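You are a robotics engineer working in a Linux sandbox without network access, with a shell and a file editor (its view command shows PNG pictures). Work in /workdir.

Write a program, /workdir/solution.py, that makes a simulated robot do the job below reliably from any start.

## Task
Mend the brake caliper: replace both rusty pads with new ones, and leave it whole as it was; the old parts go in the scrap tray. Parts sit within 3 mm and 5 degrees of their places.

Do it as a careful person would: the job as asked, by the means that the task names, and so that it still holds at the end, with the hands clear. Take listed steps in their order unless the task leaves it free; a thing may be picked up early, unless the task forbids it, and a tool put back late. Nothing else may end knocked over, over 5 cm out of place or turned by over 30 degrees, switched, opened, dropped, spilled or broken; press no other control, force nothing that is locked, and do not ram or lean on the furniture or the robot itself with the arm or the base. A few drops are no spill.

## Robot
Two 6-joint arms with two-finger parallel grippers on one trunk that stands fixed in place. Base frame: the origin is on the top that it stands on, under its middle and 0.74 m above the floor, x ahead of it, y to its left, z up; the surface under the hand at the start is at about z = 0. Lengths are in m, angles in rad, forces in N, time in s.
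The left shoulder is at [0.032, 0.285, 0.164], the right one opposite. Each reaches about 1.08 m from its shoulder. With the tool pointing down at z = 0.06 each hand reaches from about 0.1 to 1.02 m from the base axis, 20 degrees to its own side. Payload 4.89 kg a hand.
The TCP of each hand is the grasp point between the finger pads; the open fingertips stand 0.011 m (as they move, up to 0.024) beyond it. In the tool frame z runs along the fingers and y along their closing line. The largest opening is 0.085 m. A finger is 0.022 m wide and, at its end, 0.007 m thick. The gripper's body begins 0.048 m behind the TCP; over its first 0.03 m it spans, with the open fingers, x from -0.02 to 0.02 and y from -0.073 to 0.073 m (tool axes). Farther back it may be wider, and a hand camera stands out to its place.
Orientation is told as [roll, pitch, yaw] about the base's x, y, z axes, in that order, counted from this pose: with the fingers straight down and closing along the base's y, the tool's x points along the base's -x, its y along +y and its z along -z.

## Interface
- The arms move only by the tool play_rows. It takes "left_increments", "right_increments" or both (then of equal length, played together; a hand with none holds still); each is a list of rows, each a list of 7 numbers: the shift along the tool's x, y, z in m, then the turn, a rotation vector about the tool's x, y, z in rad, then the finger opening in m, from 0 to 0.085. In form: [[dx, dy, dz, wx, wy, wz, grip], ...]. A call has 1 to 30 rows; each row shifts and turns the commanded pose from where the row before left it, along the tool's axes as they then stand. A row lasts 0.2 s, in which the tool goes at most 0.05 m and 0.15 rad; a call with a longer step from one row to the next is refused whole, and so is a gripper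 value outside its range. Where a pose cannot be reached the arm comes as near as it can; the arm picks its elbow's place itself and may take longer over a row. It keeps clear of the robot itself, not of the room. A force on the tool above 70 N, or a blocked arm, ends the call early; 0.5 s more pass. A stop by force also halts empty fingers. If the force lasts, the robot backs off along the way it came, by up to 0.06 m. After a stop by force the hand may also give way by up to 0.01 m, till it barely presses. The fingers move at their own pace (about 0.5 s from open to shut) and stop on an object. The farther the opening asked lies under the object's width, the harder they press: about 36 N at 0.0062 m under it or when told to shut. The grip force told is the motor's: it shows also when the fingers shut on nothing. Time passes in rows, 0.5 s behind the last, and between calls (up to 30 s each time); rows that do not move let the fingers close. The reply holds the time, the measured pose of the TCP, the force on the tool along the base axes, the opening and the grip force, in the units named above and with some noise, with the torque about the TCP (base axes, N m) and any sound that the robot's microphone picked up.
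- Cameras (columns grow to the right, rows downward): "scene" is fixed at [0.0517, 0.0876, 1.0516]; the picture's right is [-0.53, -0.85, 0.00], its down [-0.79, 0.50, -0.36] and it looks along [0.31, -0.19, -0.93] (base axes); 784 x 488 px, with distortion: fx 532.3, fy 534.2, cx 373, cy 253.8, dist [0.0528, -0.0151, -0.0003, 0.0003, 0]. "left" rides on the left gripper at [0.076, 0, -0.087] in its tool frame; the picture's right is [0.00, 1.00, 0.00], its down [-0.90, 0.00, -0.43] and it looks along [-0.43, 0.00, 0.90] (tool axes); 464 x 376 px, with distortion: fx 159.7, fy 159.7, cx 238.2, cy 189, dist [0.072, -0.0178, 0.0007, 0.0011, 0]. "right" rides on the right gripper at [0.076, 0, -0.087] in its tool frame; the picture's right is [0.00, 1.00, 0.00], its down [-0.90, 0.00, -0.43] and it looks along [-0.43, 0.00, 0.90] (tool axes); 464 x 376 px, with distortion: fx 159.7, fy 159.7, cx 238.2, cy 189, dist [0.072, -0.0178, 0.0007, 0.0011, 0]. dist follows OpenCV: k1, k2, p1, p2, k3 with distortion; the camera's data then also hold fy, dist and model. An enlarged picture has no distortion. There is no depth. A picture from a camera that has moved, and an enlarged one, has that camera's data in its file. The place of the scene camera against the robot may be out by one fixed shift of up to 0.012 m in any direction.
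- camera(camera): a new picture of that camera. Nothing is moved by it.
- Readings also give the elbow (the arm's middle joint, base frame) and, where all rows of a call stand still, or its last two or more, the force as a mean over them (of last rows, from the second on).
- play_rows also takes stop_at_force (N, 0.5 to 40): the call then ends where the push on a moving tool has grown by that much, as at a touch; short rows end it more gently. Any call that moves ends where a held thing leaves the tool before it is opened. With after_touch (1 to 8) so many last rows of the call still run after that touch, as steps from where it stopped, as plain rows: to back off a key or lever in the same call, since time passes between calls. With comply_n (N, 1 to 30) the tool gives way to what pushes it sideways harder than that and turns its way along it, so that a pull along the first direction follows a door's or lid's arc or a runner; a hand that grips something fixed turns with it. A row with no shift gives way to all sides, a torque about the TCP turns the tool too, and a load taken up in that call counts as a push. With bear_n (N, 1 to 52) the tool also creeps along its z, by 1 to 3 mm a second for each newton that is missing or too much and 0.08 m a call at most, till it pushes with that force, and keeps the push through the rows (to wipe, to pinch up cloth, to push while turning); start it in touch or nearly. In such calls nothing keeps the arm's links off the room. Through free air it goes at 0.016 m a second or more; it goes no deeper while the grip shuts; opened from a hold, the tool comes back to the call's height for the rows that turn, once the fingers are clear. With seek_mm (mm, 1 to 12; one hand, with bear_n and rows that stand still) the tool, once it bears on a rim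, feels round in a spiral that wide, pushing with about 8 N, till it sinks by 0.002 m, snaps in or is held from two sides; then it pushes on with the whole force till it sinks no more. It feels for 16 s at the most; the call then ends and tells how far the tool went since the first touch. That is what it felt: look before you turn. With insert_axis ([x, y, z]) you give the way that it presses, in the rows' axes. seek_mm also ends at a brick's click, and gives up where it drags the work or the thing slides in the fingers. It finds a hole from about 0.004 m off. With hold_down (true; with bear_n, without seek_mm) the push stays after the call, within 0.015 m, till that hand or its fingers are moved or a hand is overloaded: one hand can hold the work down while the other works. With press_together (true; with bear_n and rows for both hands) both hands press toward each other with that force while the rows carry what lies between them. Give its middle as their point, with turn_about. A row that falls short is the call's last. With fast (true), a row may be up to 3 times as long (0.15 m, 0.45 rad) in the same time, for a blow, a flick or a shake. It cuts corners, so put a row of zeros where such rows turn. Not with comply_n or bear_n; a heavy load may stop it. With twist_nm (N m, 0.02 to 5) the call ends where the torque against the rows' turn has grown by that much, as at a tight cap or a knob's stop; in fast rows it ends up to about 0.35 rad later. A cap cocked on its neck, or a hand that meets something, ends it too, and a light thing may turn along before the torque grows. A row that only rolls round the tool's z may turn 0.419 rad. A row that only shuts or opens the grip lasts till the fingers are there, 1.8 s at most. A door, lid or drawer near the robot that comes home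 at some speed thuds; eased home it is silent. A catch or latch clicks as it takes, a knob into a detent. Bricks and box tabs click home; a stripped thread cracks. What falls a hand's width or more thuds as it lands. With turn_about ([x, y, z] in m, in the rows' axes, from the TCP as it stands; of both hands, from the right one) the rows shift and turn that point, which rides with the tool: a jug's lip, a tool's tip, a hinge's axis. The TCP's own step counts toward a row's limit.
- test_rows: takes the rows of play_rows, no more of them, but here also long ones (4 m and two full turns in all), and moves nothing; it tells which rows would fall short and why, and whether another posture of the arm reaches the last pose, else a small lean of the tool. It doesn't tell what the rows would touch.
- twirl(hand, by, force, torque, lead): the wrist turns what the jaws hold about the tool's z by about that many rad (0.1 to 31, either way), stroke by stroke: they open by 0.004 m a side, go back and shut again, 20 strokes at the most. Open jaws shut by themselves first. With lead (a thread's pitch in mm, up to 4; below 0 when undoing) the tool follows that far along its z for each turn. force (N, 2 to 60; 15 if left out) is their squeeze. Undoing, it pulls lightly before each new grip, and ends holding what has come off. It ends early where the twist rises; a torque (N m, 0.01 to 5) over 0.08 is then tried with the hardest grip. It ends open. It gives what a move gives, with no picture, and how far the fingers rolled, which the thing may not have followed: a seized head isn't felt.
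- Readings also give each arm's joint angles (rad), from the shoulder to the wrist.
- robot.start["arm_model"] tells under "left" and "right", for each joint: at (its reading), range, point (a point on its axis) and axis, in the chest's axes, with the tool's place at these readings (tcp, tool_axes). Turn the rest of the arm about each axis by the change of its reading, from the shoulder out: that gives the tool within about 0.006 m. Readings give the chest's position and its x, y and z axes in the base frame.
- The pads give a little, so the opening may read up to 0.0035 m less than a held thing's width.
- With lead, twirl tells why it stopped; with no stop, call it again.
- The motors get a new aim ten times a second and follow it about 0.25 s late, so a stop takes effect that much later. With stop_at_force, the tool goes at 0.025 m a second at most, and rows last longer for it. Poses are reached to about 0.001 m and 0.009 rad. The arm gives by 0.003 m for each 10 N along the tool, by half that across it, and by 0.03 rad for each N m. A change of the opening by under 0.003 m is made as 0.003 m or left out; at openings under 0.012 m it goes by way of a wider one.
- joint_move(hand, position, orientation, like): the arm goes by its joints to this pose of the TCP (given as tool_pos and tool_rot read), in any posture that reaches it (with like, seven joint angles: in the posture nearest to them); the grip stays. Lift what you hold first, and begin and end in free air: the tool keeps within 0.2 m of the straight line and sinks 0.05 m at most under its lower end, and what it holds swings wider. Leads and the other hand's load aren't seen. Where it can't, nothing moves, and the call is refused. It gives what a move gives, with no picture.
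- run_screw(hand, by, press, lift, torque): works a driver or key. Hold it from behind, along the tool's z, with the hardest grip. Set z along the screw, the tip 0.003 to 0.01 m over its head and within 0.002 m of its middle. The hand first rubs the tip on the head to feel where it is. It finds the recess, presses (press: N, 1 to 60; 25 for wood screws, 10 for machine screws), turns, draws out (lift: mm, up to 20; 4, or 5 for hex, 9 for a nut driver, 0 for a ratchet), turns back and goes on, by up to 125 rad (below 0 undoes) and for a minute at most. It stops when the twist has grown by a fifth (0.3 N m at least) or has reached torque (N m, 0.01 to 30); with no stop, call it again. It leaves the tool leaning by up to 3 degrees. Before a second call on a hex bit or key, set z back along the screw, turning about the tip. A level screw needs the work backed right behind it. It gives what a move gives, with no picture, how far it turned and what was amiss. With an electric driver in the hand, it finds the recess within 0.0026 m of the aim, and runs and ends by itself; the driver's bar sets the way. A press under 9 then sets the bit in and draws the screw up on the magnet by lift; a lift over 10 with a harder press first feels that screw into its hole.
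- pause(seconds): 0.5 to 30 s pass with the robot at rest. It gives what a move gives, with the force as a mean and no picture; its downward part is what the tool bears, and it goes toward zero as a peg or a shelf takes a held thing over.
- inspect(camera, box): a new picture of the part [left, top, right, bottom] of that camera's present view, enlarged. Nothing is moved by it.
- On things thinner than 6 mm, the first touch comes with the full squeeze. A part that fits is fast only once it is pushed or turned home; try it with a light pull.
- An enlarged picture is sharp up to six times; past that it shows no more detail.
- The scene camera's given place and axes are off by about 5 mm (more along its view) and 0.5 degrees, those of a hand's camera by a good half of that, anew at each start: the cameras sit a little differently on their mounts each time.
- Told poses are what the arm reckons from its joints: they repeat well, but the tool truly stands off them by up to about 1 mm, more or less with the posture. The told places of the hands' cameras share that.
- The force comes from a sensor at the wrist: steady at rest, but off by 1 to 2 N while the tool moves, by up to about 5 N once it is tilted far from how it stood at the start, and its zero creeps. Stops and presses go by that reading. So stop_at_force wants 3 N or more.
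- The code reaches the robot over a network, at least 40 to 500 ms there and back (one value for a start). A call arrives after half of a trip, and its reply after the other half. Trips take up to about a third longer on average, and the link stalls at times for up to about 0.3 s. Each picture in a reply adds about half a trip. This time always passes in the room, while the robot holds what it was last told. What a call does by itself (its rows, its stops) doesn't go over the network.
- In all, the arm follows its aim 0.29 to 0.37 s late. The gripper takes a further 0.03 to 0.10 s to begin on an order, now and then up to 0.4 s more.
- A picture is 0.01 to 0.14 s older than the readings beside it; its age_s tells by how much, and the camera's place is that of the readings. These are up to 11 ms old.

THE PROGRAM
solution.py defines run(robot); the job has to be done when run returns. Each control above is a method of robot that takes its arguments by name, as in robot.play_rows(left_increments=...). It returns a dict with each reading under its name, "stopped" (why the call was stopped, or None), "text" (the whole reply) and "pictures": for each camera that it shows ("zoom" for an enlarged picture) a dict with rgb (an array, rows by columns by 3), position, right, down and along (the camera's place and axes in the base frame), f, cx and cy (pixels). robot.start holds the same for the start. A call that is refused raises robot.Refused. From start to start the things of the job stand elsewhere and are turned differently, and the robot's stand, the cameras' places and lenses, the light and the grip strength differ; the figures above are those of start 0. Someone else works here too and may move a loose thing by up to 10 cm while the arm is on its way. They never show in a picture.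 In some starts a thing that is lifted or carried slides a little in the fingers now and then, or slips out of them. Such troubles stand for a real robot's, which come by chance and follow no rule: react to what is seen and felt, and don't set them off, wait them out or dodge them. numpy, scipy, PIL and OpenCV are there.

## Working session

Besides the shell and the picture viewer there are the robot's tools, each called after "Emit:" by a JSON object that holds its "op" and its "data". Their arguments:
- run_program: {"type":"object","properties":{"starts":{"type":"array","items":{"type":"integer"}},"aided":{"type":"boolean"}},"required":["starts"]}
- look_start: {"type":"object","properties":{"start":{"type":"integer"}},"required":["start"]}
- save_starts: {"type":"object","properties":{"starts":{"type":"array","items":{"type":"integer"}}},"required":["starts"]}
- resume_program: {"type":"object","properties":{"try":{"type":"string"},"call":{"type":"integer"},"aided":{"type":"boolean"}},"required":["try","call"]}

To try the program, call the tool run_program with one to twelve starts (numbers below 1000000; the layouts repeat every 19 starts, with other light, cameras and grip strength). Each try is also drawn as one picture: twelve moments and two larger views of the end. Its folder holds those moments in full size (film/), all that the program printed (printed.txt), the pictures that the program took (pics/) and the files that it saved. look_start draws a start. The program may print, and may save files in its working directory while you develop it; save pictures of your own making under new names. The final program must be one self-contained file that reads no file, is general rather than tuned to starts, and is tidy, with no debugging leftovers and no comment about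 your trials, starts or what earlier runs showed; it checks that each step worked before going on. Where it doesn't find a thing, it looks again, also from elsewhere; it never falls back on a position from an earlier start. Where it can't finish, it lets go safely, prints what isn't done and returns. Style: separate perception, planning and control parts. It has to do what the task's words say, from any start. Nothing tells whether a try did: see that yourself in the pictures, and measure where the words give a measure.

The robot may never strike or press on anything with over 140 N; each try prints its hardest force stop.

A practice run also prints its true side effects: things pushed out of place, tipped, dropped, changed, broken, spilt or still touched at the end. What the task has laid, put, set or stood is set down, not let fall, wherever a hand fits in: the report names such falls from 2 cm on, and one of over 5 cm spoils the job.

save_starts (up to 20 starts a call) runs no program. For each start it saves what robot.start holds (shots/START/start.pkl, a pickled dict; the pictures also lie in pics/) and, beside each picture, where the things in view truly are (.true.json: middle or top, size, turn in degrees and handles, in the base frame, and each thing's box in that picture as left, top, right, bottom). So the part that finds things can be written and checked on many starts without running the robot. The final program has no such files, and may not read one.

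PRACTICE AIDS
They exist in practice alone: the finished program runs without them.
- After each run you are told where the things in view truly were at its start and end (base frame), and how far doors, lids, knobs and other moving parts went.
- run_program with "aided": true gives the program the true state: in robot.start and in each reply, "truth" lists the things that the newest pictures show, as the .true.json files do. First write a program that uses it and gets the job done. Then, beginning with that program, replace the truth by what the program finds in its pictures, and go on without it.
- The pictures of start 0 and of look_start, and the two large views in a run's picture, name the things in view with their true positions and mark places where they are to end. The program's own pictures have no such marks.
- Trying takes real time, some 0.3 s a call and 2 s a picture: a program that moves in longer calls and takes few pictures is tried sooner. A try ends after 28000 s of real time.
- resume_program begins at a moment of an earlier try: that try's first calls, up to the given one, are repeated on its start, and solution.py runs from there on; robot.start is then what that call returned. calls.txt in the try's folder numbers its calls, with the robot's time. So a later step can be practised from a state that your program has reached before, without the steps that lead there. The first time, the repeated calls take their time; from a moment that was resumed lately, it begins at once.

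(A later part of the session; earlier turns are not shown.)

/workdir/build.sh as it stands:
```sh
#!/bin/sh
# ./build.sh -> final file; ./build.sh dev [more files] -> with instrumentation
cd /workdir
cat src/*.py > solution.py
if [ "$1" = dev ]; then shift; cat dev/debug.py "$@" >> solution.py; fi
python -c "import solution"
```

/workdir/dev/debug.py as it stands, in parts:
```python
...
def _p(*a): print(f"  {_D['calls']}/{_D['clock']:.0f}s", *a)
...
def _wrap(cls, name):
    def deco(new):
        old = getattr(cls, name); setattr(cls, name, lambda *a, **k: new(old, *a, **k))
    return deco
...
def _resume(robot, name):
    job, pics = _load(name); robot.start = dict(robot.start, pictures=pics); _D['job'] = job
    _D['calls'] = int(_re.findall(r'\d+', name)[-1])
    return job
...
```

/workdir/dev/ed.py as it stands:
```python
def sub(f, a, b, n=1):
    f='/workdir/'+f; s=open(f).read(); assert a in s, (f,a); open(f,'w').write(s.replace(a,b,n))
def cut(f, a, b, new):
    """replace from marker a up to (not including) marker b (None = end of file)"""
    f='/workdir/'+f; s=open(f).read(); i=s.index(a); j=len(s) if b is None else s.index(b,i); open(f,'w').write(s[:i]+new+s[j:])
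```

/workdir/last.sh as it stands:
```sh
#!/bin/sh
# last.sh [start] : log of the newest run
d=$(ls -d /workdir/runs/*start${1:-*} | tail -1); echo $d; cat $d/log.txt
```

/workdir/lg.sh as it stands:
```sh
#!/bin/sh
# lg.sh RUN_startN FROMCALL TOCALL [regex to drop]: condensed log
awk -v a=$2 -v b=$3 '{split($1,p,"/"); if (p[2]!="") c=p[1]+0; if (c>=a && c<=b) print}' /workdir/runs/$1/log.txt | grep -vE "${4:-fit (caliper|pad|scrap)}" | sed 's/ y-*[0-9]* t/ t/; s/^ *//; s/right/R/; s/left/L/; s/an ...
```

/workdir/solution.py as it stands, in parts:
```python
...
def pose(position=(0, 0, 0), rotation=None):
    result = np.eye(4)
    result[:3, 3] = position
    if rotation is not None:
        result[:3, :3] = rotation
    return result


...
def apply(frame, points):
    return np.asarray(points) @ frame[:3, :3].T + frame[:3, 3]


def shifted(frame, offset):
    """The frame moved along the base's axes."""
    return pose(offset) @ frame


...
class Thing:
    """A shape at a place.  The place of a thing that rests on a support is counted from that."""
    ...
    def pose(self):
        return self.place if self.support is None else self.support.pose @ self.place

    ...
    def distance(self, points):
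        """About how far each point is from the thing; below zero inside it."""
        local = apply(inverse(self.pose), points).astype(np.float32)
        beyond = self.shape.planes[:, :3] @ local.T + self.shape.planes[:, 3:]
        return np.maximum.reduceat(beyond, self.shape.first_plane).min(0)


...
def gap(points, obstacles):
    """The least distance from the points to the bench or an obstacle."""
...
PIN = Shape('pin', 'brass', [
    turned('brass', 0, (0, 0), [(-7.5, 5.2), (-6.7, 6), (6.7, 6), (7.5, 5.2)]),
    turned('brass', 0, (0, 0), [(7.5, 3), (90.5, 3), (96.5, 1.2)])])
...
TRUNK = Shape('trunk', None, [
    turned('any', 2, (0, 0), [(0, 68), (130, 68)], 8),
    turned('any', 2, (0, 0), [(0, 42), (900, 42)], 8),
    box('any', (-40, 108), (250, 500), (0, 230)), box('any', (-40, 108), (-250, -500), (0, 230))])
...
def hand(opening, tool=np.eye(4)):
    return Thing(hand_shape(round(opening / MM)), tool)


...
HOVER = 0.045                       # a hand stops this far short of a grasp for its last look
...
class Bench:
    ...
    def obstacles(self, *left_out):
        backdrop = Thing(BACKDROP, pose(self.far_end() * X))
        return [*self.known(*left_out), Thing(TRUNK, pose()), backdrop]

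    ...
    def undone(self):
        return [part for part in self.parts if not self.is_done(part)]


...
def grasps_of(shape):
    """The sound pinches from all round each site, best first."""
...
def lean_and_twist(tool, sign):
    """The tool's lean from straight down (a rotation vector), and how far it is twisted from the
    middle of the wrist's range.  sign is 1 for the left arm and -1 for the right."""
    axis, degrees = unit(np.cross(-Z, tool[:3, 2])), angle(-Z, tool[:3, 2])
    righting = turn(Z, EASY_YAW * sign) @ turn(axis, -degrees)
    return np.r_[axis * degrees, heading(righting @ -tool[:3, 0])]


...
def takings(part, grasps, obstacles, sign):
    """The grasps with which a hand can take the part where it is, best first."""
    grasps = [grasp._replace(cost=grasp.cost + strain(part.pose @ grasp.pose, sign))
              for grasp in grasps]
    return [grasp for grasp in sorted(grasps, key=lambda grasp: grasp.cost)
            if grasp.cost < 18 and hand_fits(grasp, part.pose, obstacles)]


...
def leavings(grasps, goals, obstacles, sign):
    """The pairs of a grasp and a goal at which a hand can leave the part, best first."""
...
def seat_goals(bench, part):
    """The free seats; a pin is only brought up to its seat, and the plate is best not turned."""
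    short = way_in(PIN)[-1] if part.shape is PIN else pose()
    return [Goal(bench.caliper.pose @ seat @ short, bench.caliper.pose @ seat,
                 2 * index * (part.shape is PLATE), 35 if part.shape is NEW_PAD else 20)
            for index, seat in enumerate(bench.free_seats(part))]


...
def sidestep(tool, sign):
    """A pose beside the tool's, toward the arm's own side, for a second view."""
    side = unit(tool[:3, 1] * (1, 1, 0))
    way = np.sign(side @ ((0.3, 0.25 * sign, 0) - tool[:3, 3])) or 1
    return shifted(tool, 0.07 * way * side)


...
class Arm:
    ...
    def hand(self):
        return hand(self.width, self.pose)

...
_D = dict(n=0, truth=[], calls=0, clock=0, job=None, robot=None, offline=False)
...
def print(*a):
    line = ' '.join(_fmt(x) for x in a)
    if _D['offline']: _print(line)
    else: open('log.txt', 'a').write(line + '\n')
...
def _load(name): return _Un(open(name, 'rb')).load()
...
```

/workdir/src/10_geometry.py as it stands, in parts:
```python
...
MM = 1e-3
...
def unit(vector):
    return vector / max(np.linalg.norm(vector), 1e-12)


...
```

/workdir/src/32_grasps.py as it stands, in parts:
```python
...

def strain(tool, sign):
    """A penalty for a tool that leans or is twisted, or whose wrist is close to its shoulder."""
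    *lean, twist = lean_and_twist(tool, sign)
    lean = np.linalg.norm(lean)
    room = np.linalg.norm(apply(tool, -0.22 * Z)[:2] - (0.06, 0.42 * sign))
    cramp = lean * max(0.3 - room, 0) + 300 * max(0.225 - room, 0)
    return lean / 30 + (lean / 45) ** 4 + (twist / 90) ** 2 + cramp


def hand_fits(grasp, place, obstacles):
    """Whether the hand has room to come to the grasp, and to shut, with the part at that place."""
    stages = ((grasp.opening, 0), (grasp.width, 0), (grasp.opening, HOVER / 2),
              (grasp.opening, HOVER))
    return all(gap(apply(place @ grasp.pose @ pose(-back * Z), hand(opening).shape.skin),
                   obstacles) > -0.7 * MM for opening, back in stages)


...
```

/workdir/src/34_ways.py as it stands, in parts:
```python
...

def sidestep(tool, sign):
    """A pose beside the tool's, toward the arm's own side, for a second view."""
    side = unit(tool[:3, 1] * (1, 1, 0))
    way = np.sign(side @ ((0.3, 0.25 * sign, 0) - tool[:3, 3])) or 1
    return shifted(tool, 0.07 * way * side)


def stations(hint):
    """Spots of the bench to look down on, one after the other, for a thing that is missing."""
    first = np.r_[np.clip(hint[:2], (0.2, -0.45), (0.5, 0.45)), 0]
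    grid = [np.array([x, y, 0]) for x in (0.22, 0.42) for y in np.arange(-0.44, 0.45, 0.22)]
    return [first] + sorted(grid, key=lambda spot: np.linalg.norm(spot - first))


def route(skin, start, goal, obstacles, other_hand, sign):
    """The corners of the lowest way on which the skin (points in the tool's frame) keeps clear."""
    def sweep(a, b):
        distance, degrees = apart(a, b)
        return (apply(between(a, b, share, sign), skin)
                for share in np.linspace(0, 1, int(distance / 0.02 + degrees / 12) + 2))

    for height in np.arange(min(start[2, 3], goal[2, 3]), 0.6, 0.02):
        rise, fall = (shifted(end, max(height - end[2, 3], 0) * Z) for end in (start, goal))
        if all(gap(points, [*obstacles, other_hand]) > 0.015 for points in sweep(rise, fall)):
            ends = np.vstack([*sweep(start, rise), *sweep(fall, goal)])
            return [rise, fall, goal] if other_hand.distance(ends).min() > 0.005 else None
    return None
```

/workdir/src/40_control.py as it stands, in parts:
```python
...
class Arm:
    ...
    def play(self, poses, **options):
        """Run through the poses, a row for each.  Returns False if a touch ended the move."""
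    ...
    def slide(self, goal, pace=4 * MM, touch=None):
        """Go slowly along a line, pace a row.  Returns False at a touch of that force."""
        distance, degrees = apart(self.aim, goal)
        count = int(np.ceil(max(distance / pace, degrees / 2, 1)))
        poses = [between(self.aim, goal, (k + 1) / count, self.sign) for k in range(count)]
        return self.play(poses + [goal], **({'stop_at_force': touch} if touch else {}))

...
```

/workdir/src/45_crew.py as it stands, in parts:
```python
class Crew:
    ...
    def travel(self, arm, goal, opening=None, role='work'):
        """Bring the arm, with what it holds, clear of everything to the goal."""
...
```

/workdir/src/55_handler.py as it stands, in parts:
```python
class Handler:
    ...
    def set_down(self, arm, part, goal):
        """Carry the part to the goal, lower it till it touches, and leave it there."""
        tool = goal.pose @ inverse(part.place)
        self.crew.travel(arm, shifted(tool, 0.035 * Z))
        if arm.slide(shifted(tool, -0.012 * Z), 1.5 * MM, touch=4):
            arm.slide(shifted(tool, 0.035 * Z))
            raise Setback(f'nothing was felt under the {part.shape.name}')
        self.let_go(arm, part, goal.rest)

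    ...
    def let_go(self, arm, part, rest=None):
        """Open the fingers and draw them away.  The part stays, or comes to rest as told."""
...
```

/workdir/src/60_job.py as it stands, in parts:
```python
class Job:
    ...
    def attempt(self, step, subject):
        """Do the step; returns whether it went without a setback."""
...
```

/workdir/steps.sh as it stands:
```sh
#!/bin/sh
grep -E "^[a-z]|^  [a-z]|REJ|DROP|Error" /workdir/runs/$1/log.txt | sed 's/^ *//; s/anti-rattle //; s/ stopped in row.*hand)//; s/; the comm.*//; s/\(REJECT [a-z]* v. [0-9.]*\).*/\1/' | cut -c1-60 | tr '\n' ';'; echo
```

```bash
cd /workdir && ./steps.sh 029_start202; ./steps.sh 029_start211
```

```text
55/110s DROP pin;61/118s REJECT pin v2 0.19;the pin is not where it was expected;83/166s DROP pin;89/174s REJECT pin v2 0.20;the pin is not where it was expected;find: pin;find: pin;insert: pin;push home: pin;insert: pin;push home: pin;review: caliper;mended True;
53/108s DROP pin;59/116s REJECT pin v2 0.15;the pin is not where it was expected;84/168s DROP pin;90/176s REJECT pin v2 0.19;the pin is not where it was expected;find: pin;find: pin;insert: pin;there is no clear way for the right arm;insert: pin;there is no clear way for the right arm;insert: pin;there is no clear way for the right arm;insert: pin;there is no clear way for the right arm;insert: pin;there is no clear way for the right arm;insert: pin;there is no clear way for the right arm;insert: pin;there is no clear way for the right arm;insert: pin;there is no clear way for the right arm;mended False;
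```

```bash
cd /workdir && ls runs/029_start211/state_* | tr '\n' ' ' | sed 's/runs.029_start211.//g'; python - <<'E'
import solution as S, glob
from solution import *
S._D['offline']=True
job,_=S._load(sorted(glob.glob('runs/029_start211/state_*'))[-6]); S._D['job']=job
b=job.bench; arm=job.crew.right; pin=b.undone()[0] if b.undone()[0].shape is PIN else b.pins[0]
gs=takings(pin,grasps_of(PIN),b.obstacles(pin),-1)
tr=Thing(TRUNK,pose())
for g,goal in itertools.islice(leavings(gs,seat_goals(b,pin),b.obstacles(pin),-1),6):
    t=pin.pose@g.pose; h=t@pose(-HOVER*Z)
    print(t[:3,3]*1e3,lean_and_twist(t,-1),[round(1e3*tr.distance(apply(x,hand(g.opening).shape.skin)).min()) for x in (t,h,sidestep(h,-1))], sidestep(h,-1)[:3,3]*1e3)
print(arm.pose[:3,3]*1e3, job.crew.left.pose[:3,3]*1e3, job.crew.left.role, tr.distance(apply(arm.pose,hand(0.02).shape.skin)).min())
E
```

```text
state_000.pkl state_004.pkl state_007.pkl state_010.pkl state_031.pkl state_059.pkl state_090.pkl state_102.pkl state_111.pkl state_118.pkl state_122.pkl state_126.pkl state_130.pkl state_134.pkl state_138.pkl state_142.pkl state_146.pkl state_147.pkl [138.7 13.3 29.7] [0.1 -6.1 0 125.6] [2, 16, 18] [134.6 -56.8 74.4]
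[138.7 13.3 29.7] [0.1 -6.1 0 125.6] [2, 16, 18] [134.6 -56.8 74.4]
[138.5 13.3 31.7] [0.1 -6.1 0 125.6] [2, 16, 20] [134.4 -56.8 76.4]
[138.5 13.3 31.7] [0.1 -6.1 0 125.6] [2, 16, 20] [134.4 -56.8 76.4]
[134.5 -57 113.8] [598.7 291.3 380.2] rest 0.046209842
```

```bash
cd /workdir && cat > /tmp/e.py <<'E'
from ed import *
cut('src/34_ways.py', '    for height in np.arange(min(start', '            ends = np.vstack', '''    heights = np.arange(min(start[2, 3], goal[2, 3]), 0.6, 0.02)
    for height, margin in [*itertools.product(heights, [0.015]), (0.4, 0.001)]:
        rise, fall = (shifted(end, max(height - end[2, 3], 0) * Z) for end in (start, goal))
        if all(gap(points, [*obstacles, other_hand]) > margin for points in sweep(rise, fall)):
''')
sub('src/34_ways.py', '''"""The corners of the lowest way on which the skin (points in the tool's frame) keeps clear."""''', '''"""The corners of the lowest way on which the skin (points in the tool's frame) keeps well
    clear, or else of a high one on which it just does; None if there is neither."""''')
E
PYTHONPATH=dev python /tmp/e.py; ./build.sh dev; cp solution.py bak/s030.py
```

```text
(no output)
```

Emit:
{"op": "run_program", "data": {"starts": [301,302,303,305,306,307,309,312,313,317], "aided": true}}

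```text
start 301: the program ran to its end; ended at 629 s after 278 calls; force stops 0; side effects: none; picture: runs/030_start301/film.png
truly, at the start (base frame, m): new blue pad middle [0.281, -0.298, 0.054], turned -64.0 degrees; new blue pad middle [0.229, -0.323, 0.054], turned 116.0 degrees; anti-rattle plate middle [0.28, -0.06, 0.123], turned -90.0 degrees; retaining pin middle [0.274, -0.034, 0.119], turned -90.0 degrees; retaining pin middle [0.274, -0.086, 0.119], turned -90.0 degrees; rusty pad middle [0.303, -0.06, 0.096], turned -90.0 degrees; rusty pad middle [0.257, -0.06, 0.096], turned 90.0 degrees; scrap tray inside top [0.265, 0.195, 0.004], turned -90.0 degrees; leaflet middle [0.545, -0.095, 0.133], turned -93.0 degrees; four-piston caliper middle [0.28, -0.06, 0.065], turned -90.0 degrees; scrap tray middle [0.265, 0.195, 0.014], turned -90.0 degrees
truly, at the end (base frame, m): new blue pad middle [0.298, -0.061, 0.096], turned -90.0 degrees; new blue pad middle [0.262, -0.06, 0.096], turned 90.0 degrees; anti-rattle plate middle [0.119, -0.17, 0.011], turned -90.0 degrees; retaining pin middle [0.198, -0.034, 0.114], turned -90.0 degrees; retaining pin middle [0.198, -0.086, 0.117], turned -90.0 degrees; rusty pad middle [0.267, 0.151, 0.008], turned -90.0 degrees; rusty pad middle [0.234, 0.241, 0.008], turned 180.0 degrees; scrap tray inside top [0.265, 0.195, 0.004], turned -90.0 degrees; leaflet middle [0.545, -0.095, 0.133], turned -93.0 degrees
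the right arm did not get where it was sent | nothing was felt under the rusty pad | the left arm did not get where it was sent | there is no clear way for the right arm | the right arm did not get where it was sent | The job could not be finished and checked.

start 302: the program ran to its end; ended at 776 s after 398 calls; force stops 0; side effects: none; picture: runs/030_start302/film.png
truly, at the start (base frame, m): new blue pad middle [0.374, -0.296, 0.054], turned -92.0 degrees; new blue pad middle [0.316, -0.294, 0.054], turned 88.0 degrees; anti-rattle plate middle [0.33, -0.06, 0.123], turned -90.0 degrees; retaining pin middle [0.324, -0.034, 0.119], turned -90.0 degrees; retaining pin middle [0.324, -0.086, 0.119], turned -90.0 degrees; rusty pad middle [0.353, -0.06, 0.096], turned -90.0 degrees; rusty pad middle [0.307, -0.06, 0.096], turned 90.0 degrees; scrap tray inside top [0.315, 0.195, 0.004], turned -90.0 degrees; leaflet middle [0.616, -0.071, 0.133], turned -88.0 degrees; pad stand middle [0.345, -0.295, 0.017], turned -92.0 degrees; four-piston caliper middle [0.33, -0.06, 0.065], turned -90.0 degrees; scrap tray middle [0.315, 0.195, 0.014], turned -90.0 degrees
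truly, at the end (base frame, m): new blue pad middle [0.349, -0.06, 0.096], turned -90.0 degrees; new blue pad middle [0.313, -0.06, 0.096], turned 90.0 degrees; anti-rattle plate middle [0.33, -0.059, 0.123], turned -90.0 degrees; retaining pin middle [0.325, -0.034, 0.12], turned -89.0 degrees; retaining pin middle [0.325, -0.086, 0.12], turned -90.0 degrees; rusty pad middle [0.285, 0.239, 0.008], turned 0.0 degrees; rusty pad middle [0.347, 0.149, 0.008], turned 180.0 degrees; scrap tray inside top [0.315, 0.195, 0.004], turned -90.0 degrees; leaflet middle [0.616, -0.071, 0.133], turned -88.0 degrees; pad stand middle [0.344, -0.295, 0.017], turned -92.0 degrees
The caliper is mended.

start 303: the program ran to its end; ended at 827 s after 405 calls; force stops 0; side effects: none; picture: runs/030_start303/film.png
truly, at the start (base frame, m): new blue pad middle [0.325, -0.182, 0.054], turned -126.0 degrees; new blue pad middle [0.278, -0.148, 0.054], turned 54.0 degrees; anti-rattle plate middle [0.38, 0.04, 0.123], turned -90.0 degrees; retaining pin middle [0.374, 0.066, 0.119], turned -90.0 degrees; retaining pin middle [0.374, 0.014, 0.119], turned -90.0 degrees; rusty pad middle [0.403, 0.04, 0.096], turned -90.0 degrees; rusty pad middle [0.357, 0.04, 0.096], turned 90.0 degrees; scrap tray inside top [0.365, 0.295, 0.004], turned -90.0 degrees; leaflet middle [0.609, 0.14, 0.133], turned -99.0 degrees; scrap tray middle [0.365, 0.295, 0.014], turned -90.0 degrees; four-piston caliper middle [0.38, 0.04, 0.065], turned -90.0 degrees; pad stand middle [0.301, -0.165, 0.017], turned -126.0 degrees
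truly, at the end (base frame, m): new blue pad middle [0.398, 0.039, 0.096], turned -90.0 degrees; new blue pad middle [0.363, 0.04, 0.096], turned 90.0 degrees; anti-rattle plate middle [0.38, 0.041, 0.123], turned -90.0 degrees; retaining pin middle [0.375, 0.066, 0.12], turned -90.0 degrees; retaining pin middle [0.375, 0.014, 0.12], turned -90.0 degrees; rusty pad middle [0.396, 0.336, 0.01], turned 0.0 degrees; rusty pad middle [0.365, 0.248, 0.008], turned 180.0 degrees; scrap tray inside top [0.365, 0.295, 0.004], turned -90.0 degrees; leaflet middle [0.609, 0.14, 0.133], turned -99.0 degrees; scrap tray middle [0.365, 0.295, 0.014], turned -90.0 degrees
The caliper is mended.

start 305: the program ran to its end; ended at 819 s after 401 calls; force stops 0; side effects: none; picture: runs/030_start305/film.png
truly, at the start (base frame, m): new blue pad middle [0.304, -0.315, 0.054], turned -73.0 degrees; new blue pad middle [0.249, -0.332, 0.054], turned 107.0 degrees; anti-rattle plate middle [0.33, -0.06, 0.123], turned -90.0 degrees; retaining pin middle [0.324, -0.034, 0.119], turned -90.0 degrees; retaining pin middle [0.324, -0.086, 0.119], turned -90.0 degrees; rusty pad middle [0.353, -0.06, 0.096], turned -90.0 degrees; rusty pad middle [0.307, -0.06, 0.096], turned 90.0 degrees; scrap tray inside top [0.315, 0.195, 0.004], turned -90.0 degrees; leaflet middle [0.559, 0.016, 0.133], turned -100.0 degrees; four-piston caliper middle [0.33, -0.06, 0.065], turned -90.0 degrees; scrap tray middle [0.315, 0.195, 0.014], turned -90.0 degrees; pad stand middle [0.277, -0.324, 0.017], turned -73.0 degrees
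truly, at the end (base frame, m): new blue pad middle [0.35, -0.06, 0.096], turned -90.0 degrees; new blue pad middle [0.314, -0.06, 0.096], turned 90.0 degrees; anti-rattle plate middle [0.332, -0.06, 0.123], turned -90.0 degrees; retaining pin middle [0.326, -0.034, 0.12], turned -90.0 degrees; retaining pin middle [0.326, -0.086, 0.12], turned -90.0 degrees; rusty pad middle [0.347, 0.147, 0.008], turned 1.0 degrees; rusty pad middle [0.283, 0.244, 0.008], turned -180.0 degrees; scrap tray inside top [0.315, 0.195, 0.004], turned -90.0 degrees; leaflet middle [0.559, 0.016, 0.133], turned -100.0 degrees
The caliper is mended.

start 306: the program ran to its end; ended at 828 s after 401 calls; force stops 0; side effects: none; picture: runs/030_start306/film.png
truly, at the start (base frame, m): new blue pad middle [0.312, -0.158, 0.054], turned -88.0 degrees; anti-rattle plate middle [0.28, 0.04, 0.123], turned -90.0 degrees; retaining pin middle [0.274, 0.066, 0.119], turned -90.0 degrees; retaining pin middle [0.274, 0.014, 0.119], turned -90.0 degrees; rusty pad middle [0.303, 0.04, 0.096], turned -90.0 degrees; rusty pad middle [0.257, 0.04, 0.096], turned 90.0 degrees; scrap tray inside top [0.265, 0.295, 0.004], turned -90.0 degrees; leaflet middle [0.489, 0.106, 0.133], turned -89.0 degrees; pad stand middle [0.283, -0.159, 0.017], turned -88.0 degrees; firing order chart middle [0.861, 0.04, 0.133], turned 90.0 degrees; four-piston caliper middle [0.28, 0.04, 0.065], turned -90.0 degrees
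truly, at the end (base frame, m): new blue pad middle [0.299, 0.038, 0.096], turned -90.0 degrees; new blue pad middle [0.263, 0.039, 0.096], turned 90.0 degrees; anti-rattle plate middle [0.28, 0.04, 0.123], turned -90.0 degrees; retaining pin middle [0.275, 0.065, 0.12], turned -90.0 degrees; retaining pin middle [0.275, 0.013, 0.12], turned -90.0 degrees; rusty pad middle [0.234, 0.251, 0.008], turned -2.0 degrees; rusty pad middle [0.268, 0.344, 0.008], turned 179.0 degrees; scrap tray inside top [0.265, 0.295, 0.004], turned -90.0 degrees; leaflet middle [0.489, 0.106, 0.133], turned -89.0 degrees
the right arm did not get where it was sent | The caliper is mended.

start 307: the program ran to its end; ended at 556 s after 267 calls; force stops 0; side effects: none; picture: runs/030_start307/film.png
truly, at the start (base frame, m): new blue pad middle [0.25, -0.301, 0.054], turned -98.0 degrees; new blue pad middle [0.192, -0.293, 0.054], turned 82.0 degrees; anti-rattle plate middle [0.28, -0.06, 0.123], turned -90.0 degrees; retaining pin middle [0.274, -0.034, 0.119], turned -90.0 degrees; retaining pin middle [0.274, -0.086, 0.119], turned -90.0 degrees; rusty pad middle [0.303, -0.06, 0.096], turned -90.0 degrees; rusty pad middle [0.257, -0.06, 0.096], turned 90.0 degrees; scrap tray inside top [0.265, 0.195, 0.004], turned -90.0 degrees; leaflet middle [0.519, -0.167, 0.133], turned -77.0 degrees; four-piston caliper middle [0.28, -0.06, 0.065], turned -90.0 degrees; scrap tray middle [0.265, 0.195, 0.014], turned -90.0 degrees; pad stand middle [0.221, -0.297, 0.017], turned -98.0 degrees
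truly, at the end (base frame, m): new blue pad middle [0.298, -0.059, 0.096], turned -90.0 degrees; new blue pad middle [0.262, -0.061, 0.096], turned 90.0 degrees; anti-rattle plate middle [0.12, -0.169, 0.011], turned -90.0 degrees; retaining pin middle [0.197, -0.033, 0.111], turned -90.0 degrees; retaining pin middle [0.197, -0.086, 0.115], turned -90.0 degrees; rusty pad middle [0.269, 0.152, 0.008], turned -90.0 degrees; rusty pad middle [0.235, 0.242, 0.008], turned 180.0 degrees; scrap tray inside top [0.265, 0.195, 0.004], turned -90.0 degrees; leaflet middle [0.519, -0.167, 0.133], turned -77.0 degrees
the right arm did not get where it was sent | the right arm did not get where it was sent | the right arm did not get where it was sent | the right arm did not get where it was sent | the right arm did not get where it was sent | The job could not be finished and checked.

start 309: the program ran to its end; ended at 928 s after 391 calls; force stops 0; side effects: none; picture: runs/030_start309/film.png
truly, at the start (base frame, m): new blue pad middle [0.424, -0.335, 0.054], turned -114.0 degrees; new blue pad middle [0.371, -0.311, 0.054], turned 66.0 degrees; anti-rattle plate middle [0.33, -0.06, 0.123], turned -90.0 degrees; retaining pin middle [0.324, -0.034, 0.119], turned -90.0 degrees; retaining pin middle [0.324, -0.086, 0.119], turned -90.0 degrees; rusty pad middle [0.353, -0.06, 0.096], turned -90.0 degrees; rusty pad middle [0.307, -0.06, 0.096], turned 90.0 degrees; scrap tray inside top [0.315, 0.195, 0.004], turned -90.0 degrees; leaflet middle [0.609, -0.051, 0.133], turned -86.0 degrees; pad stand middle [0.398, -0.323, 0.017], turned -114.0 degrees; four-piston caliper middle [0.33, -0.06, 0.065], turned -90.0 degrees; scrap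 tray middle [0.315, 0.195, 0.014], turned -90.0 degrees
truly, at the end (base frame, m): new blue pad middle [0.349, -0.061, 0.096], turned -90.0 degrees; new blue pad middle [0.313, -0.061, 0.096], turned 90.0 degrees; anti-rattle plate middle [0.33, -0.06, 0.123], turned -90.0 degrees; retaining pin middle [0.325, -0.035, 0.12], turned -91.0 degrees; retaining pin middle [0.325, -0.087, 0.12], turned -90.0 degrees; rusty pad middle [0.347, 0.241, 0.008], turned 0.0 degrees; rusty pad middle [0.315, 0.151, 0.008], turned 90.0 degrees; scrap tray inside top [0.315, 0.195, 0.004], turned -90.0 degrees; leaflet middle [0.609, -0.051, 0.133], turned -86.0 degrees; pad stand middle [0.397, -0.323, 0.017], turned -114.0 degrees
The caliper is mended.

start 312: the program ran to its end; ended at 746 s after 399 calls; force stops 0; side effects: none; picture: runs/030_start312/film.png
truly, at the start (base frame, m): new blue pad middle [0.326, -0.285, 0.054], turned -94.0 degrees; new blue pad middle [0.268, -0.282, 0.054], turned 86.0 degrees; anti-rattle plate middle [0.38, -0.06, 0.123], turned -90.0 degrees; retaining pin middle [0.374, -0.034, 0.119], turned -90.0 degrees; retaining pin middle [0.374, -0.086, 0.119], turned -90.0 degrees; rusty pad middle [0.403, -0.06, 0.096], turned -90.0 degrees; rusty pad middle [0.357, -0.06, 0.096], turned 90.0 degrees; scrap tray inside top [0.365, 0.195, 0.004], turned -90.0 degrees; leaflet middle [0.64, 0.057, 0.133], turned -88.0 degrees; pad stand middle [0.297, -0.283, 0.017], turned -94.0 degrees; four-piston caliper middle [0.38, -0.06, 0.065], turned -90.0 degrees; scrap tray middle [0.365, 0.195, 0.014], turned -90.0 degrees
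truly, at the end (base frame, m): new blue pad middle [0.4, -0.06, 0.096], turned -90.0 degrees; new blue pad middle [0.364, -0.06, 0.096], turned 90.0 degrees; anti-rattle plate middle [0.381, -0.059, 0.123], turned -90.0 degrees; retaining pin middle [0.376, -0.033, 0.12], turned -90.0 degrees; retaining pin middle [0.376, -0.086, 0.12], turned -90.0 degrees; rusty pad middle [0.333, 0.237, 0.008], turned -1.0 degrees; rusty pad middle [0.371, 0.15, 0.008], turned 90.0 degrees; scrap tray inside top [0.365, 0.195, 0.004], turned -90.0 degrees; leaflet middle [0.64, 0.057, 0.133], turned -88.0 degrees
The caliper is mended.

start 313: the program ran to its end; ended at 998 s after 505 calls; force stops 0; side effects: none; picture: runs/030_start313/film.png
truly, at the start (base frame, m): new blue pad middle [0.379, -0.304, 0.054], turned -78.0 degrees; new blue pad middle [0.323, -0.316, 0.054], turned 102.0 degrees; anti-rattle plate middle [0.38, -0.11, 0.123], turned -90.0 degrees; retaining pin middle [0.374, -0.084, 0.119], turned -90.0 degrees; retaining pin middle [0.374, -0.136, 0.119], turned -90.0 degrees; rusty pad middle [0.403, -0.11, 0.096], turned -90.0 degrees; rusty pad middle [0.357, -0.11, 0.096], turned 90.0 degrees; scrap tray inside top [0.365, 0.145, 0.004], turned -90.0 degrees; leaflet middle [0.646, -0.019, 0.133], turned -87.0 degrees; four-piston caliper middle [0.38, -0.11, 0.065], turned -90.0 degrees; scrap tray middle [0.365, 0.145, 0.014], turned -90.0 degrees; pad stand middle [0.351, -0.31, 0.017], turned -78.0 degrees
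truly, at the end (base frame, m): new blue pad middle [0.42, -0.11, 0.096], turned -86.0 degrees; new blue pad middle [0.385, -0.113, 0.096], turned 94.0 degrees; anti-rattle plate middle [0.402, -0.11, 0.123], turned -86.0 degrees; retaining pin middle [0.394, -0.085, 0.12], turned -85.0 degrees; retaining pin middle [0.398, -0.137, 0.12], turned -86.0 degrees; rusty pad middle [0.336, 0.197, 0.008], turned 0.0 degrees; rusty pad middle [0.37, 0.101, 0.008], turned 90.0 degrees; scrap tray inside top [0.365, 0.145, 0.004], turned -90.0 degrees; leaflet middle [0.646, -0.019, 0.133], turned -87.0 degrees; four-piston caliper middle [0.402, -0.11, 0.065], turned -86.0 degrees; pad stand middle [0.351, -0.31, 0.017], turned -78.0 degrees
the pin has not gone home | The caliper is mended.

start 317: the program ran to its end; ended at 939 s after 402 calls; force stops 0; side effects: none; picture: runs/030_start317/film.png
truly, at the start (base frame, m): new blue pad middle [0.308, -0.295, 0.054], turned -113.0 degrees; new blue pad middle [0.254, -0.272, 0.054], turned 67.0 degrees; anti-rattle plate middle [0.33, -0.06, 0.123], turned -90.0 degrees; retaining pin middle [0.324, -0.034, 0.119], turned -90.0 degrees; retaining pin middle [0.324, -0.086, 0.119], turned -90.0 degrees; rusty pad middle [0.353, -0.06, 0.096], turned -90.0 degrees; rusty pad middle [0.307, -0.06, 0.096], turned 90.0 degrees; scrap tray inside top [0.315, 0.195, 0.004], turned -90.0 degrees; leaflet middle [0.556, -0.068, 0.133], turned -87.0 degrees; four-piston caliper middle [0.33, -0.06, 0.065], turned -90.0 degrees
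truly, at the end (base frame, m): new blue pad middle [0.349, -0.059, 0.096], turned -90.0 degrees; new blue pad middle [0.313, -0.059, 0.096], turned 90.0 degrees; anti-rattle plate middle [0.331, -0.06, 0.123], turned -90.0 degrees; retaining pin middle [0.325, -0.034, 0.12], turned -90.0 degrees; retaining pin middle [0.325, -0.086, 0.12], turned -90.0 degrees; rusty pad middle [0.285, 0.239, 0.008], turned 0.0 degrees; rusty pad middle [0.348, 0.15, 0.008], turned 179.0 degrees; scrap tray inside top [0.315, 0.195, 0.004], turned -90.0 degrees; leaflet middle [0.556, -0.068, 0.133], turned -87.0 degrees
The caliper is mended.
```

```bash
cd /workdir && for s in 301 307 306; do ./steps.sh 030_start$s | sed 's/.*survey: caliper;//; s/did not get where it was sent/SHORT/g; s/there is no clear way for/NOWAY/g'; done; ./lg.sh 030_start307 100 135 | grep -A9 "lay aside"| cut -c1-100; echo; ./lg.sh 030_start301 125 175 | grep -B5 -A8 "nothing was" | cut -c1-100; echo; ./lg.sh 030_start313 270 480 'fit (pad|scrap|new|anti)|jaws [12]|touch l' | grep -vE "fit caliper|jaws 0>0" | cut -c1-100 | sed -n '/push home/,$p' | head -42
```

```text
draw: pin;draw: pin;lay aside: plate;the right arm SHORT;scrap: rusty pad;scrap: rusty pad;nothing was felt under the rusty pad;scrap: rusty pad;the left arm SHORT;scrap: rusty pad;seat: new pad;seat: new pad;NOWAY the right arm;seat: new pad;seat: plate;the right arm SHORT;seat: plate;the right arm SHORT;seat: plate;the right arm SHORT;seat: plate;the right arm SHORT;seat: plate;the right arm SHORT;seat: plate;the right arm SHORT;seat: plate;the right arm SHORT;seat: plate;the right arm SHORT;
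draw: pin;draw: pin;lay aside: plate;the right arm SHORT;scrap: rusty pad;scrap: rusty pad;seat: new pad;seat: new pad;seat: plate;the right arm SHORT;seat: plate;the right arm SHORT;seat: plate;the right arm SHORT;seat: plate;the right arm SHORT;seat: plate;the right arm SHORT;seat: plate;the right arm SHORT;seat: plate;the right arm SHORT;seat: plate;the right arm SHORT;
draw: pin;draw: pin;lay aside: plate;scrap: rusty pad;the right arm SHORT;scrap: rusty pad;scrap: rusty pad;seat: new pad;seat: new pad;seat: plate;push home: pin;push home: pin;review: caliper;

138/328s L jaws 85>85.3 0N [-46.5 285.6 70.8] [42.4 -0.3 -0.2] F [-1.2 0.9 -3.2]
143/336s fit rusty v2 0.90/0.92 [-46.5 347.5 7.1] [69.2 -69.4 69.2] err [0.1 -0.4 0.6] t90
scrap: rusty pad
148/345s fit rusty v2 0.73/0.95 [24.3 0 49.8] [0 0 -179.9] err [-0.2 -0.9 -0.2] t0
154/357s L jaws 0>4.7 32N [23.6 0 139.3] [-0.1 -0.4 -90.2] F [-0.5 0.4 0.4]
nothing was felt under the rusty pad
164/389s L jaws 0>4.7 31N [-28.9 212 119.2] [-0.2 -42.1 -90.5] F [-1.2 0.5 -4.4]
scrap: rusty pad
the L arm did not get where it was sent
167/394s L jaws 0>4.7 32N [-15.2 179.6 268.8] [0.1 -0.4 -90.1] F [-0.2 -0.3 -3.1]
scrap: rusty pad
174/412s touch L [252.4 149.8 71] F [-1.4 1.7 -3.4]

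push home: pin
302/644s fit pin v2 0.83/0.81 [-126.4 -27.4 111] [0.1 -5.2 0.9] err [1 0 1.1] t96
309/657s R jaws 0>12.0 23N [-132.8 -27.4 129.5] [0.1 -5.1 181.4] F [-0.6 -0.7 0.8]
314/666s haul [-1 -0.4 0] w12.0 [-85.5 -25.7 138.3] [0.2 1.1 180.5] F [-12.5 -0.4 -1.8]
319/674s touch R [294.4 -136.5 143.1] F [0.3 -0.7 -0.8]
321/678s touch R [294.3 -136.5 136.1] F [1.8 0.3 0.5]
326/685s haul [-0.3 0.3 -0.1] w12.0 [-61.1 -26.2 138.6] [0.1 0.6 180.3] F [-14.5 0.3 -0.3]
335/697s fit pin v2 0.79/0.67 [-61.2 -26 119] [0 0 0.1] err [0.1 -0.2 -1] t91
341/710s haul [0.8 0.3 -0.2] w0.0 [-69.1 -26.3 136.8] [-0.1 0.7 180.2] F [-18.4 -1.2 6.7]
347/718s fit pin v2 0.73/0.62 [-50.4 -25.9 119.1] [0 0.4 -0.3] err [-0.1 -0.5 -1.2] t91
push home: pin
362/752s fit pin v2 0.84/0.86 [-126 27.6 112.7] [0 -4.1 -1] err [1 0.4 0.9] t95
369/765s R jaws 0>12.0 23N [-132.5 27.5 131.7] [-0.1 -4.3 179] F [-0.2 0.3 0.1]
374/774s haul [-0.8 -0.3 -0.2] w6.0 [-85.7 26.3 138.5] [-0.1 0.4 180] F [-13 -2.7 1.9]
384/791s haul [-0.4 -0.2 -0.4] w6.0 [-61.1 26.4 137.9] [0.1 0.6 180.2] F [-14.6 0.8 -0.2]
392/802s fit pin v2 0.84/0.90 [-122.1 25.5 120.3] [0 0.9 0.4] err [4 -0.5 1.6] t92
399/817s touch R [256 -86.8 135.2] F [0.5 0 0.2]
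399/817s haul [57.3 2.5 1.4] w0.0 [-125.6 23.4 135.2] [-0.5 2.9 179.8] F [0.5 0 0.2]
405/824s fit pin v2 0.81/0.81 [-123.7 30.3 111.2] [0 -5.3 -2.9] err [0.5 -0.1 0.4] t96
414/836s fit pin v2 0.71/0.75 [-50.6 -25.8 119.3] [0 1.5 -1.1] err [0.9 0.2 -1.9] t91
416/836s fit pin v2 0.82/0.81 [-125.1 29.8 109.4] [-0.2 -6.3 -2.5] err [0.5 0.6 -0.7] t96
the pin has not gone home
push home: pin
434/872s fit pin v2 0.85/0.80 [-123.6 29.9 111.6] [0 -4.9 -2.4] err [0.3 0.1 0.4] t96
441/886s R jaws 0>12.0 23N [-130 30.6 131.1] [0.3 -4.8 181.7] F [-0.9 -2.9 0.2]
446/895s haul [-0.7 0.3 -0.5] w5.5 [-85.8 25.6 138.8] [0.2 0.8 184.4] F [-12 -0.9 -2.1]
451/903s touch R [314 -90.4 142.9] F [-0.3 -0.7 -0.4]
453/906s touch R [314.3 -90.5 134.6] F [0.7 0.3 0.4]
457/913s haul [0.2 -0.3 0] w5.5 [-61.6 25.6 137.8] [-0.1 1.2 184.5] F [-18.5 0.6 -1.2]
466/925s fit pin v2 0.80/0.75 [-117.9 25.2 113.9] [0 -3.7 0.6] err [0 0.2 -0.2] t94
473/943s haul [0.2 0.1 -0.1] w0.0 [-68.5 25.9 136.7] [-0.1 0.9 184] F [-20.1 -0.4 1.6]
479/950s fit pin v2 0.69/0.50 [-50.3 26 119.3] [0 1.3 0] err [0.9 0.1 -1.7] t90
review: caliper
```

```bash
cd /workdir && grep -A7 "lay aside" runs/030_start306/log.txt | cut -c1-110 | tail -5; grep -A9 "lay aside" runs/030_start306/log.txt | tail -2| cut -c1-110;  grep -A7 "lay aside" runs/030_start307/log.txt | cut -c1-110 | tail -4; ./lg.sh 030_start313 345 480 xxx | grep "fit caliper" | cut -c1-80; ls runs/030_start306/state_1* | tr '\n' ' ' | sed 's/runs.030_start306.//g'
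```

```text
  108/225s right jaws 0>20.0 25N [0.1 -0.1 140.1] [0.2 0.1 0] F [-0.2 -0.2 0.2]
  112/246s touch right [140.5 -150.2 28.3] F [0 0 0.5]
  113/248s right jaws 32>32.0 0N [-139.8 -190.5 28.3] [0.1 0.1 90] F [0.2 0.1 0.9]
  117/255s fit anti-rattle v2 0.92/0.88 [-140.3 -189.7 -0.9] [0 0 90] err [0 0.7 -0.9] y0 t0
scrap: rusty pad
  the right arm did not get where it was sent
scrap: rusty pad
  113/242s touch right [120.2 -169.5 27.4] F [-0.6 1.1 -0.2]
  114/243s right jaws 32>32.0 0N [-160.1 -108.9 27.4] [0.1 0 -0.2] F [-0.5 0.9 0.2]
  the right arm did not get where it was sent
scrap: rusty pad
347/718s fit caliper v2 0.87/0.80 [380.8 -110.3 0] [0 0 0] err [-0.2 -0.3 -0.5] 
362/752s fit caliper v2 0.95/0.96 [380.7 -110.5 0] [0 0 0] err [-0.3 -0.5 -0.5] 
392/802s fit caliper v2 0.90/0.96 [381.5 -110.4 0] [0 0 -0.1] err [0.5 -0.4 -0.5
405/824s fit caliper v2 0.90/0.91 [402.7 -109.9 0] [0 0 3.7] err [-0.3 0.1 -0.5]
410/836s fit caliper v1 0.93/0.96 [402.1 -109.7 0] [0 0 4.1] err [1.1 0.3 -0.5] 
411/836s fit caliper v1 0.91/0.97 [402.1 -109.8 0] [0 0 4] err [1.1 0.2 -0.5] t0
413/836s fit caliper v1 0.92/0.97 [402.1 -109.7 0] [0 0 4.1] err [1.1 0.3 -0.5] 
415/836s fit caliper v1 0.93/1.00 [402.2 -109.6 0] [0 0 4] err [1.2 0.4 -0.5] t0
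417/836s fit caliper v1 0.93/0.97 [402.1 -109.7 0] [0 0 4] err [1.1 0.3 -0.5] t0
419/836s fit caliper v1 0.92/0.98 [402.1 -109.7 0] [0 0 4.1] err [1.1 0.3 -0.5] 
434/872s fit caliper v2 0.93/0.95 [401.3 -110.2 0] [0 0 4.1] err [0.3 -0.2 -0.5]
466/925s fit caliper v2 0.91/0.96 [402.1 -110.3 0] [0 0 4] err [0.1 -0.3 -0.5] t
479/950s fit caliper v2 0.91/0.95 [402.5 -110.4 0] [0 0 4] err [0.5 -0.4 -0.5] t
state_117.pkl state_118.pkl state_144.pkl state_170.pkl 
```

```bash
cd /workdir && ./lg.sh 030_start301 178 262 'fit (caliper|pad|scrap)' | cut -c1-105 | sed -n '/seat: new/,$p' | head -30; cat > /tmp/e.py <<'E'
from ed import *
cut('src/32_grasps.py', 'def strain(', 'def hand_fits(', '''def shoulder_room(tool, sign):
    """How far the wrist is from the upright axis of its arm."""
    return np.linalg.norm(apply(tool, -0.22 * Z)[:2] - (0.06, 0.42 * sign))


def cramp(tool, sign):
    """How much room the wrist lacks by its own shoulder, and the hand by the trunk."""
    by_trunk = Thing(TRUNK, pose()).distance(apply(tool, hand(0.03).shape.points)).min()
    return max(0.225 - shoulder_room(tool, sign), 0) + max(0.02 - by_trunk, 0)


def strain(tool, sign):
    """A penalty for a tool that is cramped, twisted, or leans, most of all toward its shoulder."""
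    *lean, twist = lean_and_twist(tool, sign)
    lean = np.linalg.norm(lean)
    return (lean * (0.033 + max(0.3 - shoulder_room(tool, sign), 0)) + (lean / 45) ** 4
            + (twist / 90) ** 2 + 300 * cramp(tool, sign))


''')
cut('src/34_ways.py', 'def sidestep(', 'def stations(', '''def sidestep(tool, sign):
    """A pose beside the tool's for a second view; toward the arm's own side, if there is room."""
    side = unit(tool[:3, 1] * (1, 1, 0))
    side *= np.sign(side @ ((0.3, 0.25 * sign, 0) - tool[:3, 3])) or 1
    return min((shifted(tool, 0.07 * way) for way in (side, -side, X)),
               key=lambda option: cramp(option, sign))


''')
cut('src/55_handler.py', '        if arm.slide(shifted(tool, -0.012', '        self.let_go(arm, part, goal.rest)', '''        arm.slide(shifted(tool, -7 * MM * Z), 1.5 * MM, touch=4)
''')
sub('src/55_handler.py', 'lower it till it touches, and', 'lower it till it bears, and')
E
PYTHONPATH=dev python /tmp/e.py; cat >> dev/debug.py <<'E'
@_wrap(Arm, 'fly')
def _(old, s, corners):
    start = s.aim
    try: old(s, corners)
    except Setback:
        for tag, t in [('from', start)] + [('via', c) for c in corners] + [('at', s.pose)]: _p('FLY', tag, t[:3, 3] * 1e3, lean_and_twist(t, s.sign))
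        _p('FLY', np.array(s.readings.get(s.side + '_joint angles', s.readings.get(s.side + '_joint_angles', [0]))), s.readings['text'][:200].replace('\n', ' ')); raise
E
cat > dev/x_t.py <<'E'
def _main(robot):
    job = _resume(robot, '/workdir/runs/030_start306/state_117.pkl')
    job.attempt(job.crew.rest, job.crew.right); print('end')
E
./build.sh dev dev/x_t.py
```

```text
seat: new pad
189/443s fit new v2 0.88/0.97 [-58.6 -266.2 7.7] [-0.7 2.9 26.2] err [-1.3 -0.4 -0.6] t3
196/456s R jaws 0>4.7 31N [-56.6 -259.3 96] [-28.2 -10.7 116.6] F [1.5 0.3 0.3]
201/466s fit new v2 0.88/0.84 [-21.3 0.5 156.4] [0.1 -0.1 -0.4] err [0.2 0.2 0.4] t0
209/491s touch R [256.1 -55.5 138.3] F [2.2 0.2 -2.4]
211/494s R jaws 17>16.7 0N [-23.5 5.2 138.3] [-29.9 0.4 89.7] F [1.8 1.3 1.2]
214/497s fit new v2 0.89/0.97 [-23.9 -0.1 50.1] [0 0 0.2] err [-0.4 -0.2 0.1] t0
seat: new pad
there is no clear way for the R arm
seat: new pad
222/512s fit new v2 0.87/0.95 [6.8 -234.7 8.5] [4 0.9 -154.1] err [0.3 -0.3 0.2] t3
229/524s R jaws 0>4.7 31N [2.2 -237.2 98.5] [0.9 -2.5 115.9] F [0.3 0.5 0.5]
234/533s fit new v2 0.92/1.00 [20.7 0.5 154.1] [-0.3 -0.2 -179.9] err [-0.4 0.4 0.1] t0
242/559s touch R [304.9 -61.3 140.8] F [-0.6 0.8 -1.9]
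243/560s R jaws 17>16.7 0N [24.6 -1.1 140.8] [-0.4 -0.2 90] F [-0.1 1.1 0.6]
246/563s fit new v2 0.86/0.98 [22 -0.6 50.2] [0 0 -179.6] err [-1.8 0.5 0.2] t2
seat: plate plate
the R arm did not get where it was sent
seat: plate plate
the R arm did not get where it was sent
seat: plate plate
the R arm did not get where it was sent
seat: plate plate
256/590s test R row 1: the arm would meet the robot's body; short by 0.068 m
257/590s test R row 1: the arm would meet the robot's body; short by 0.065 m
the R arm did not get where it was sent
seat: plate plate
260/596s test R row 1: the arm would meet the robot's body; short by 0.056 m
261/596s test R row 1: the arm would meet the robot's body; short by 0.053 m
the R arm did not get where it was sent
```

Emit:
{"op": "resume_program", "data": {"try": "030_start306", "call": 117, "aided": true}}

```text
start 306: the program ran to its end; ended at 262 s after 1 calls; force stops 0; side effects: none; picture: runs/031_start306/film.png
truly, at the start (base frame, m): new blue pad middle [0.312, -0.158, 0.054], turned -88.0 degrees; anti-rattle plate middle [0.28, 0.04, 0.123], turned -90.0 degrees; retaining pin middle [0.274, 0.066, 0.119], turned -90.0 degrees; retaining pin middle [0.274, 0.014, 0.119], turned -90.0 degrees; rusty pad middle [0.303, 0.04, 0.096], turned -90.0 degrees; rusty pad middle [0.257, 0.04, 0.096], turned 90.0 degrees; scrap tray inside top [0.265, 0.295, 0.004], turned -90.0 degrees; leaflet middle [0.489, 0.106, 0.133], turned -89.0 degrees; pad stand middle [0.283, -0.159, 0.017], turned -88.0 degrees; firing order chart middle [0.861, 0.04, 0.133], turned 90.0 degrees; four-piston caliper middle [0.28, 0.04, 0.065], turned -90.0 degrees
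truly, at the end (base frame, m): new blue pad middle [0.312, -0.158, 0.054], turned -88.0 degrees; new blue pad middle [0.254, -0.159, 0.054], turned 92.0 degrees; anti-rattle plate middle [0.14, -0.15, 0.011], turned 0.0 degrees; retaining pin middle [0.197, 0.066, 0.118], turned -90.0 degrees; retaining pin middle [0.198, 0.014, 0.118], turned -91.0 degrees; rusty pad middle [0.303, 0.04, 0.096], turned -90.0 degrees; rusty pad middle [0.257, 0.04, 0.096], turned 90.0 degrees; scrap tray inside top [0.265, 0.295, 0.004], turned -90.0 degrees; leaflet middle [0.489, 0.106, 0.133], turned -89.0 degrees
the right arm did not get where it was sent | end
```

```bash
cd /workdir && ./last.sh | cut -c1-260
```

```text
/workdir/runs/031_start306
  118/262s FLY from [211.4 -149.8 80] [0.2 -1.6 0 35]
  118/262s FLY via [211.4 -149.8 200] [0.2 -1.6 0 35]
  118/262s FLY via [600 -290 380] [0 0 0 35]
  118/262s FLY via [600 -290 380] [0 0 0 35]
  118/262s FLY at [606.7 -289.2 362.5] [-0.4 1.7 0 35.1]
  118/262s FLY [0 0.1 0 1.4 1.5 1.6 -1.6] clock: 261.5 left_tool_pos: [0.6007, 0.2894, 0.38] left_tool_rot: [-0.002, 0.002, -1.569] left_contact_force: [0.0, 0.0, -0.8] left_wrist_torque: [0.03, 0.01, 0.01] left_gripper_width: 0.0 left_grip_f
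  the right arm did not get where it was sent
end
  118/262s END cpu 1s wall 4s
```

```bash
cd /workdir && cat > dev/x_t.py <<'E'
def _main(robot):
    job = _resume(robot, '/workdir/runs/030_start306/state_117.pkl'); arm = job.crew.right
    start = arm.aim
    job.attempt(job.crew.rest, arm)
    for k in range(3):
        arm.play([arm.aim]); _p('still', arm.pose[:3, 3] * 1e3, arm.force)
    for k in range(2):
        job.attempt(lambda g: job.crew.travel(arm, g), start); _p('at', (arm.pose - start)[:3, 3] * 1e3)
        arm.play([arm.aim]); _p('still', (arm.pose - start)[:3, 3] * 1e3)
        job.attempt(job.crew.rest, arm); _p('at', arm.pose[:3, 3] * 1e3, arm.readings['text'][-150:])
        arm.play([arm.aim]); _p('still', arm.pose[:3, 3] * 1e3); arm.aim = arm.pose
    print('end')
E
./build.sh dev dev/x_t.py
```

```text
(no output)
```

Emit:
{"op": "resume_program", "data": {"try": "030_start306", "call": 117, "aided": true}}

```text
start 306: the program ran to its end; ended at 303 s after 14 calls; force stops 0; side effects: none; picture: runs/032_start306/film.png
truly, at the start (base frame, m): new blue pad middle [0.312, -0.158, 0.054], turned -88.0 degrees; anti-rattle plate middle [0.28, 0.04, 0.123], turned -90.0 degrees; retaining pin middle [0.274, 0.066, 0.119], turned -90.0 degrees; retaining pin middle [0.274, 0.014, 0.119], turned -90.0 degrees; rusty pad middle [0.303, 0.04, 0.096], turned -90.0 degrees; rusty pad middle [0.257, 0.04, 0.096], turned 90.0 degrees; scrap tray inside top [0.265, 0.295, 0.004], turned -90.0 degrees; leaflet middle [0.489, 0.106, 0.133], turned -89.0 degrees; pad stand middle [0.283, -0.159, 0.017], turned -88.0 degrees; firing order chart middle [0.861, 0.04, 0.133], turned 90.0 degrees; four-piston caliper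 middle [0.28, 0.04, 0.065], turned -90.0 degrees
truly, at the end (base frame, m): new blue pad middle [0.312, -0.158, 0.054], turned -88.0 degrees; new blue pad middle [0.254, -0.159, 0.054], turned 92.0 degrees; anti-rattle plate middle [0.14, -0.15, 0.011], turned 0.0 degrees; retaining pin middle [0.197, 0.066, 0.118], turned -90.0 degrees; retaining pin middle [0.198, 0.014, 0.118], turned -91.0 degrees; rusty pad middle [0.303, 0.04, 0.096], turned -90.0 degrees; rusty pad middle [0.257, 0.04, 0.096], turned 90.0 degrees; scrap tray inside top [0.265, 0.295, 0.004], turned -90.0 degrees; leaflet middle [0.489, 0.106, 0.133], turned -89.0 degrees
the right arm did not get where it was sent | end
```

```bash
cd /workdir && ./last.sh | grep -v "FLY [vf\[]" | cut -c1-100
```

```text
/workdir/runs/032_start306
  118/262s FLY at [606.9 -289.2 362.5] [-0.4 1.8 0 35.1]
  the right arm did not get where it was sent
  119/263s still [606.8 -289.1 362.6] [-0.4 0.1 -0.6]
  120/264s still [606.8 -289.1 362.6] [-0.6 0.4 -0.3]
  121/265s still [606.8 -289.1 362.6] [-0.8 0.3 -0.5]
  123/275s at [-0.4 0.4 -0.1]
  124/276s still [-0.4 0.5 0]
  125/283s at [598.5 -291.6 380.3] low a turn about the tool's z of: [4.538, -1.396]
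chest position: [0.0001, 0.0, 0.164]
chest axes: [[1.0, 0.0, 0.0], [0.0, 1.0, 0.0], [0.0, 0.0, 1.0]]
  126/284s still [598.5 -291.6 380.4]
  128/295s at [-0.4 -0.1 -0.2]
  129/296s still [-0.4 -0.1 -0.1]
  130/302s at [600.5 -289.3 379.4] low a turn about the tool's z of: [4.538, -1.396]
chest position: [0.0001, 0.0, 0.164]
chest axes: [[1.0, 0.0, 0.0], [0.0, 1.0, 0.0], [0.0, 0.0, 1.0]]
  131/303s still [600.4 -289.2 379.4]
end
  131/303s END cpu 2s wall 35s
```

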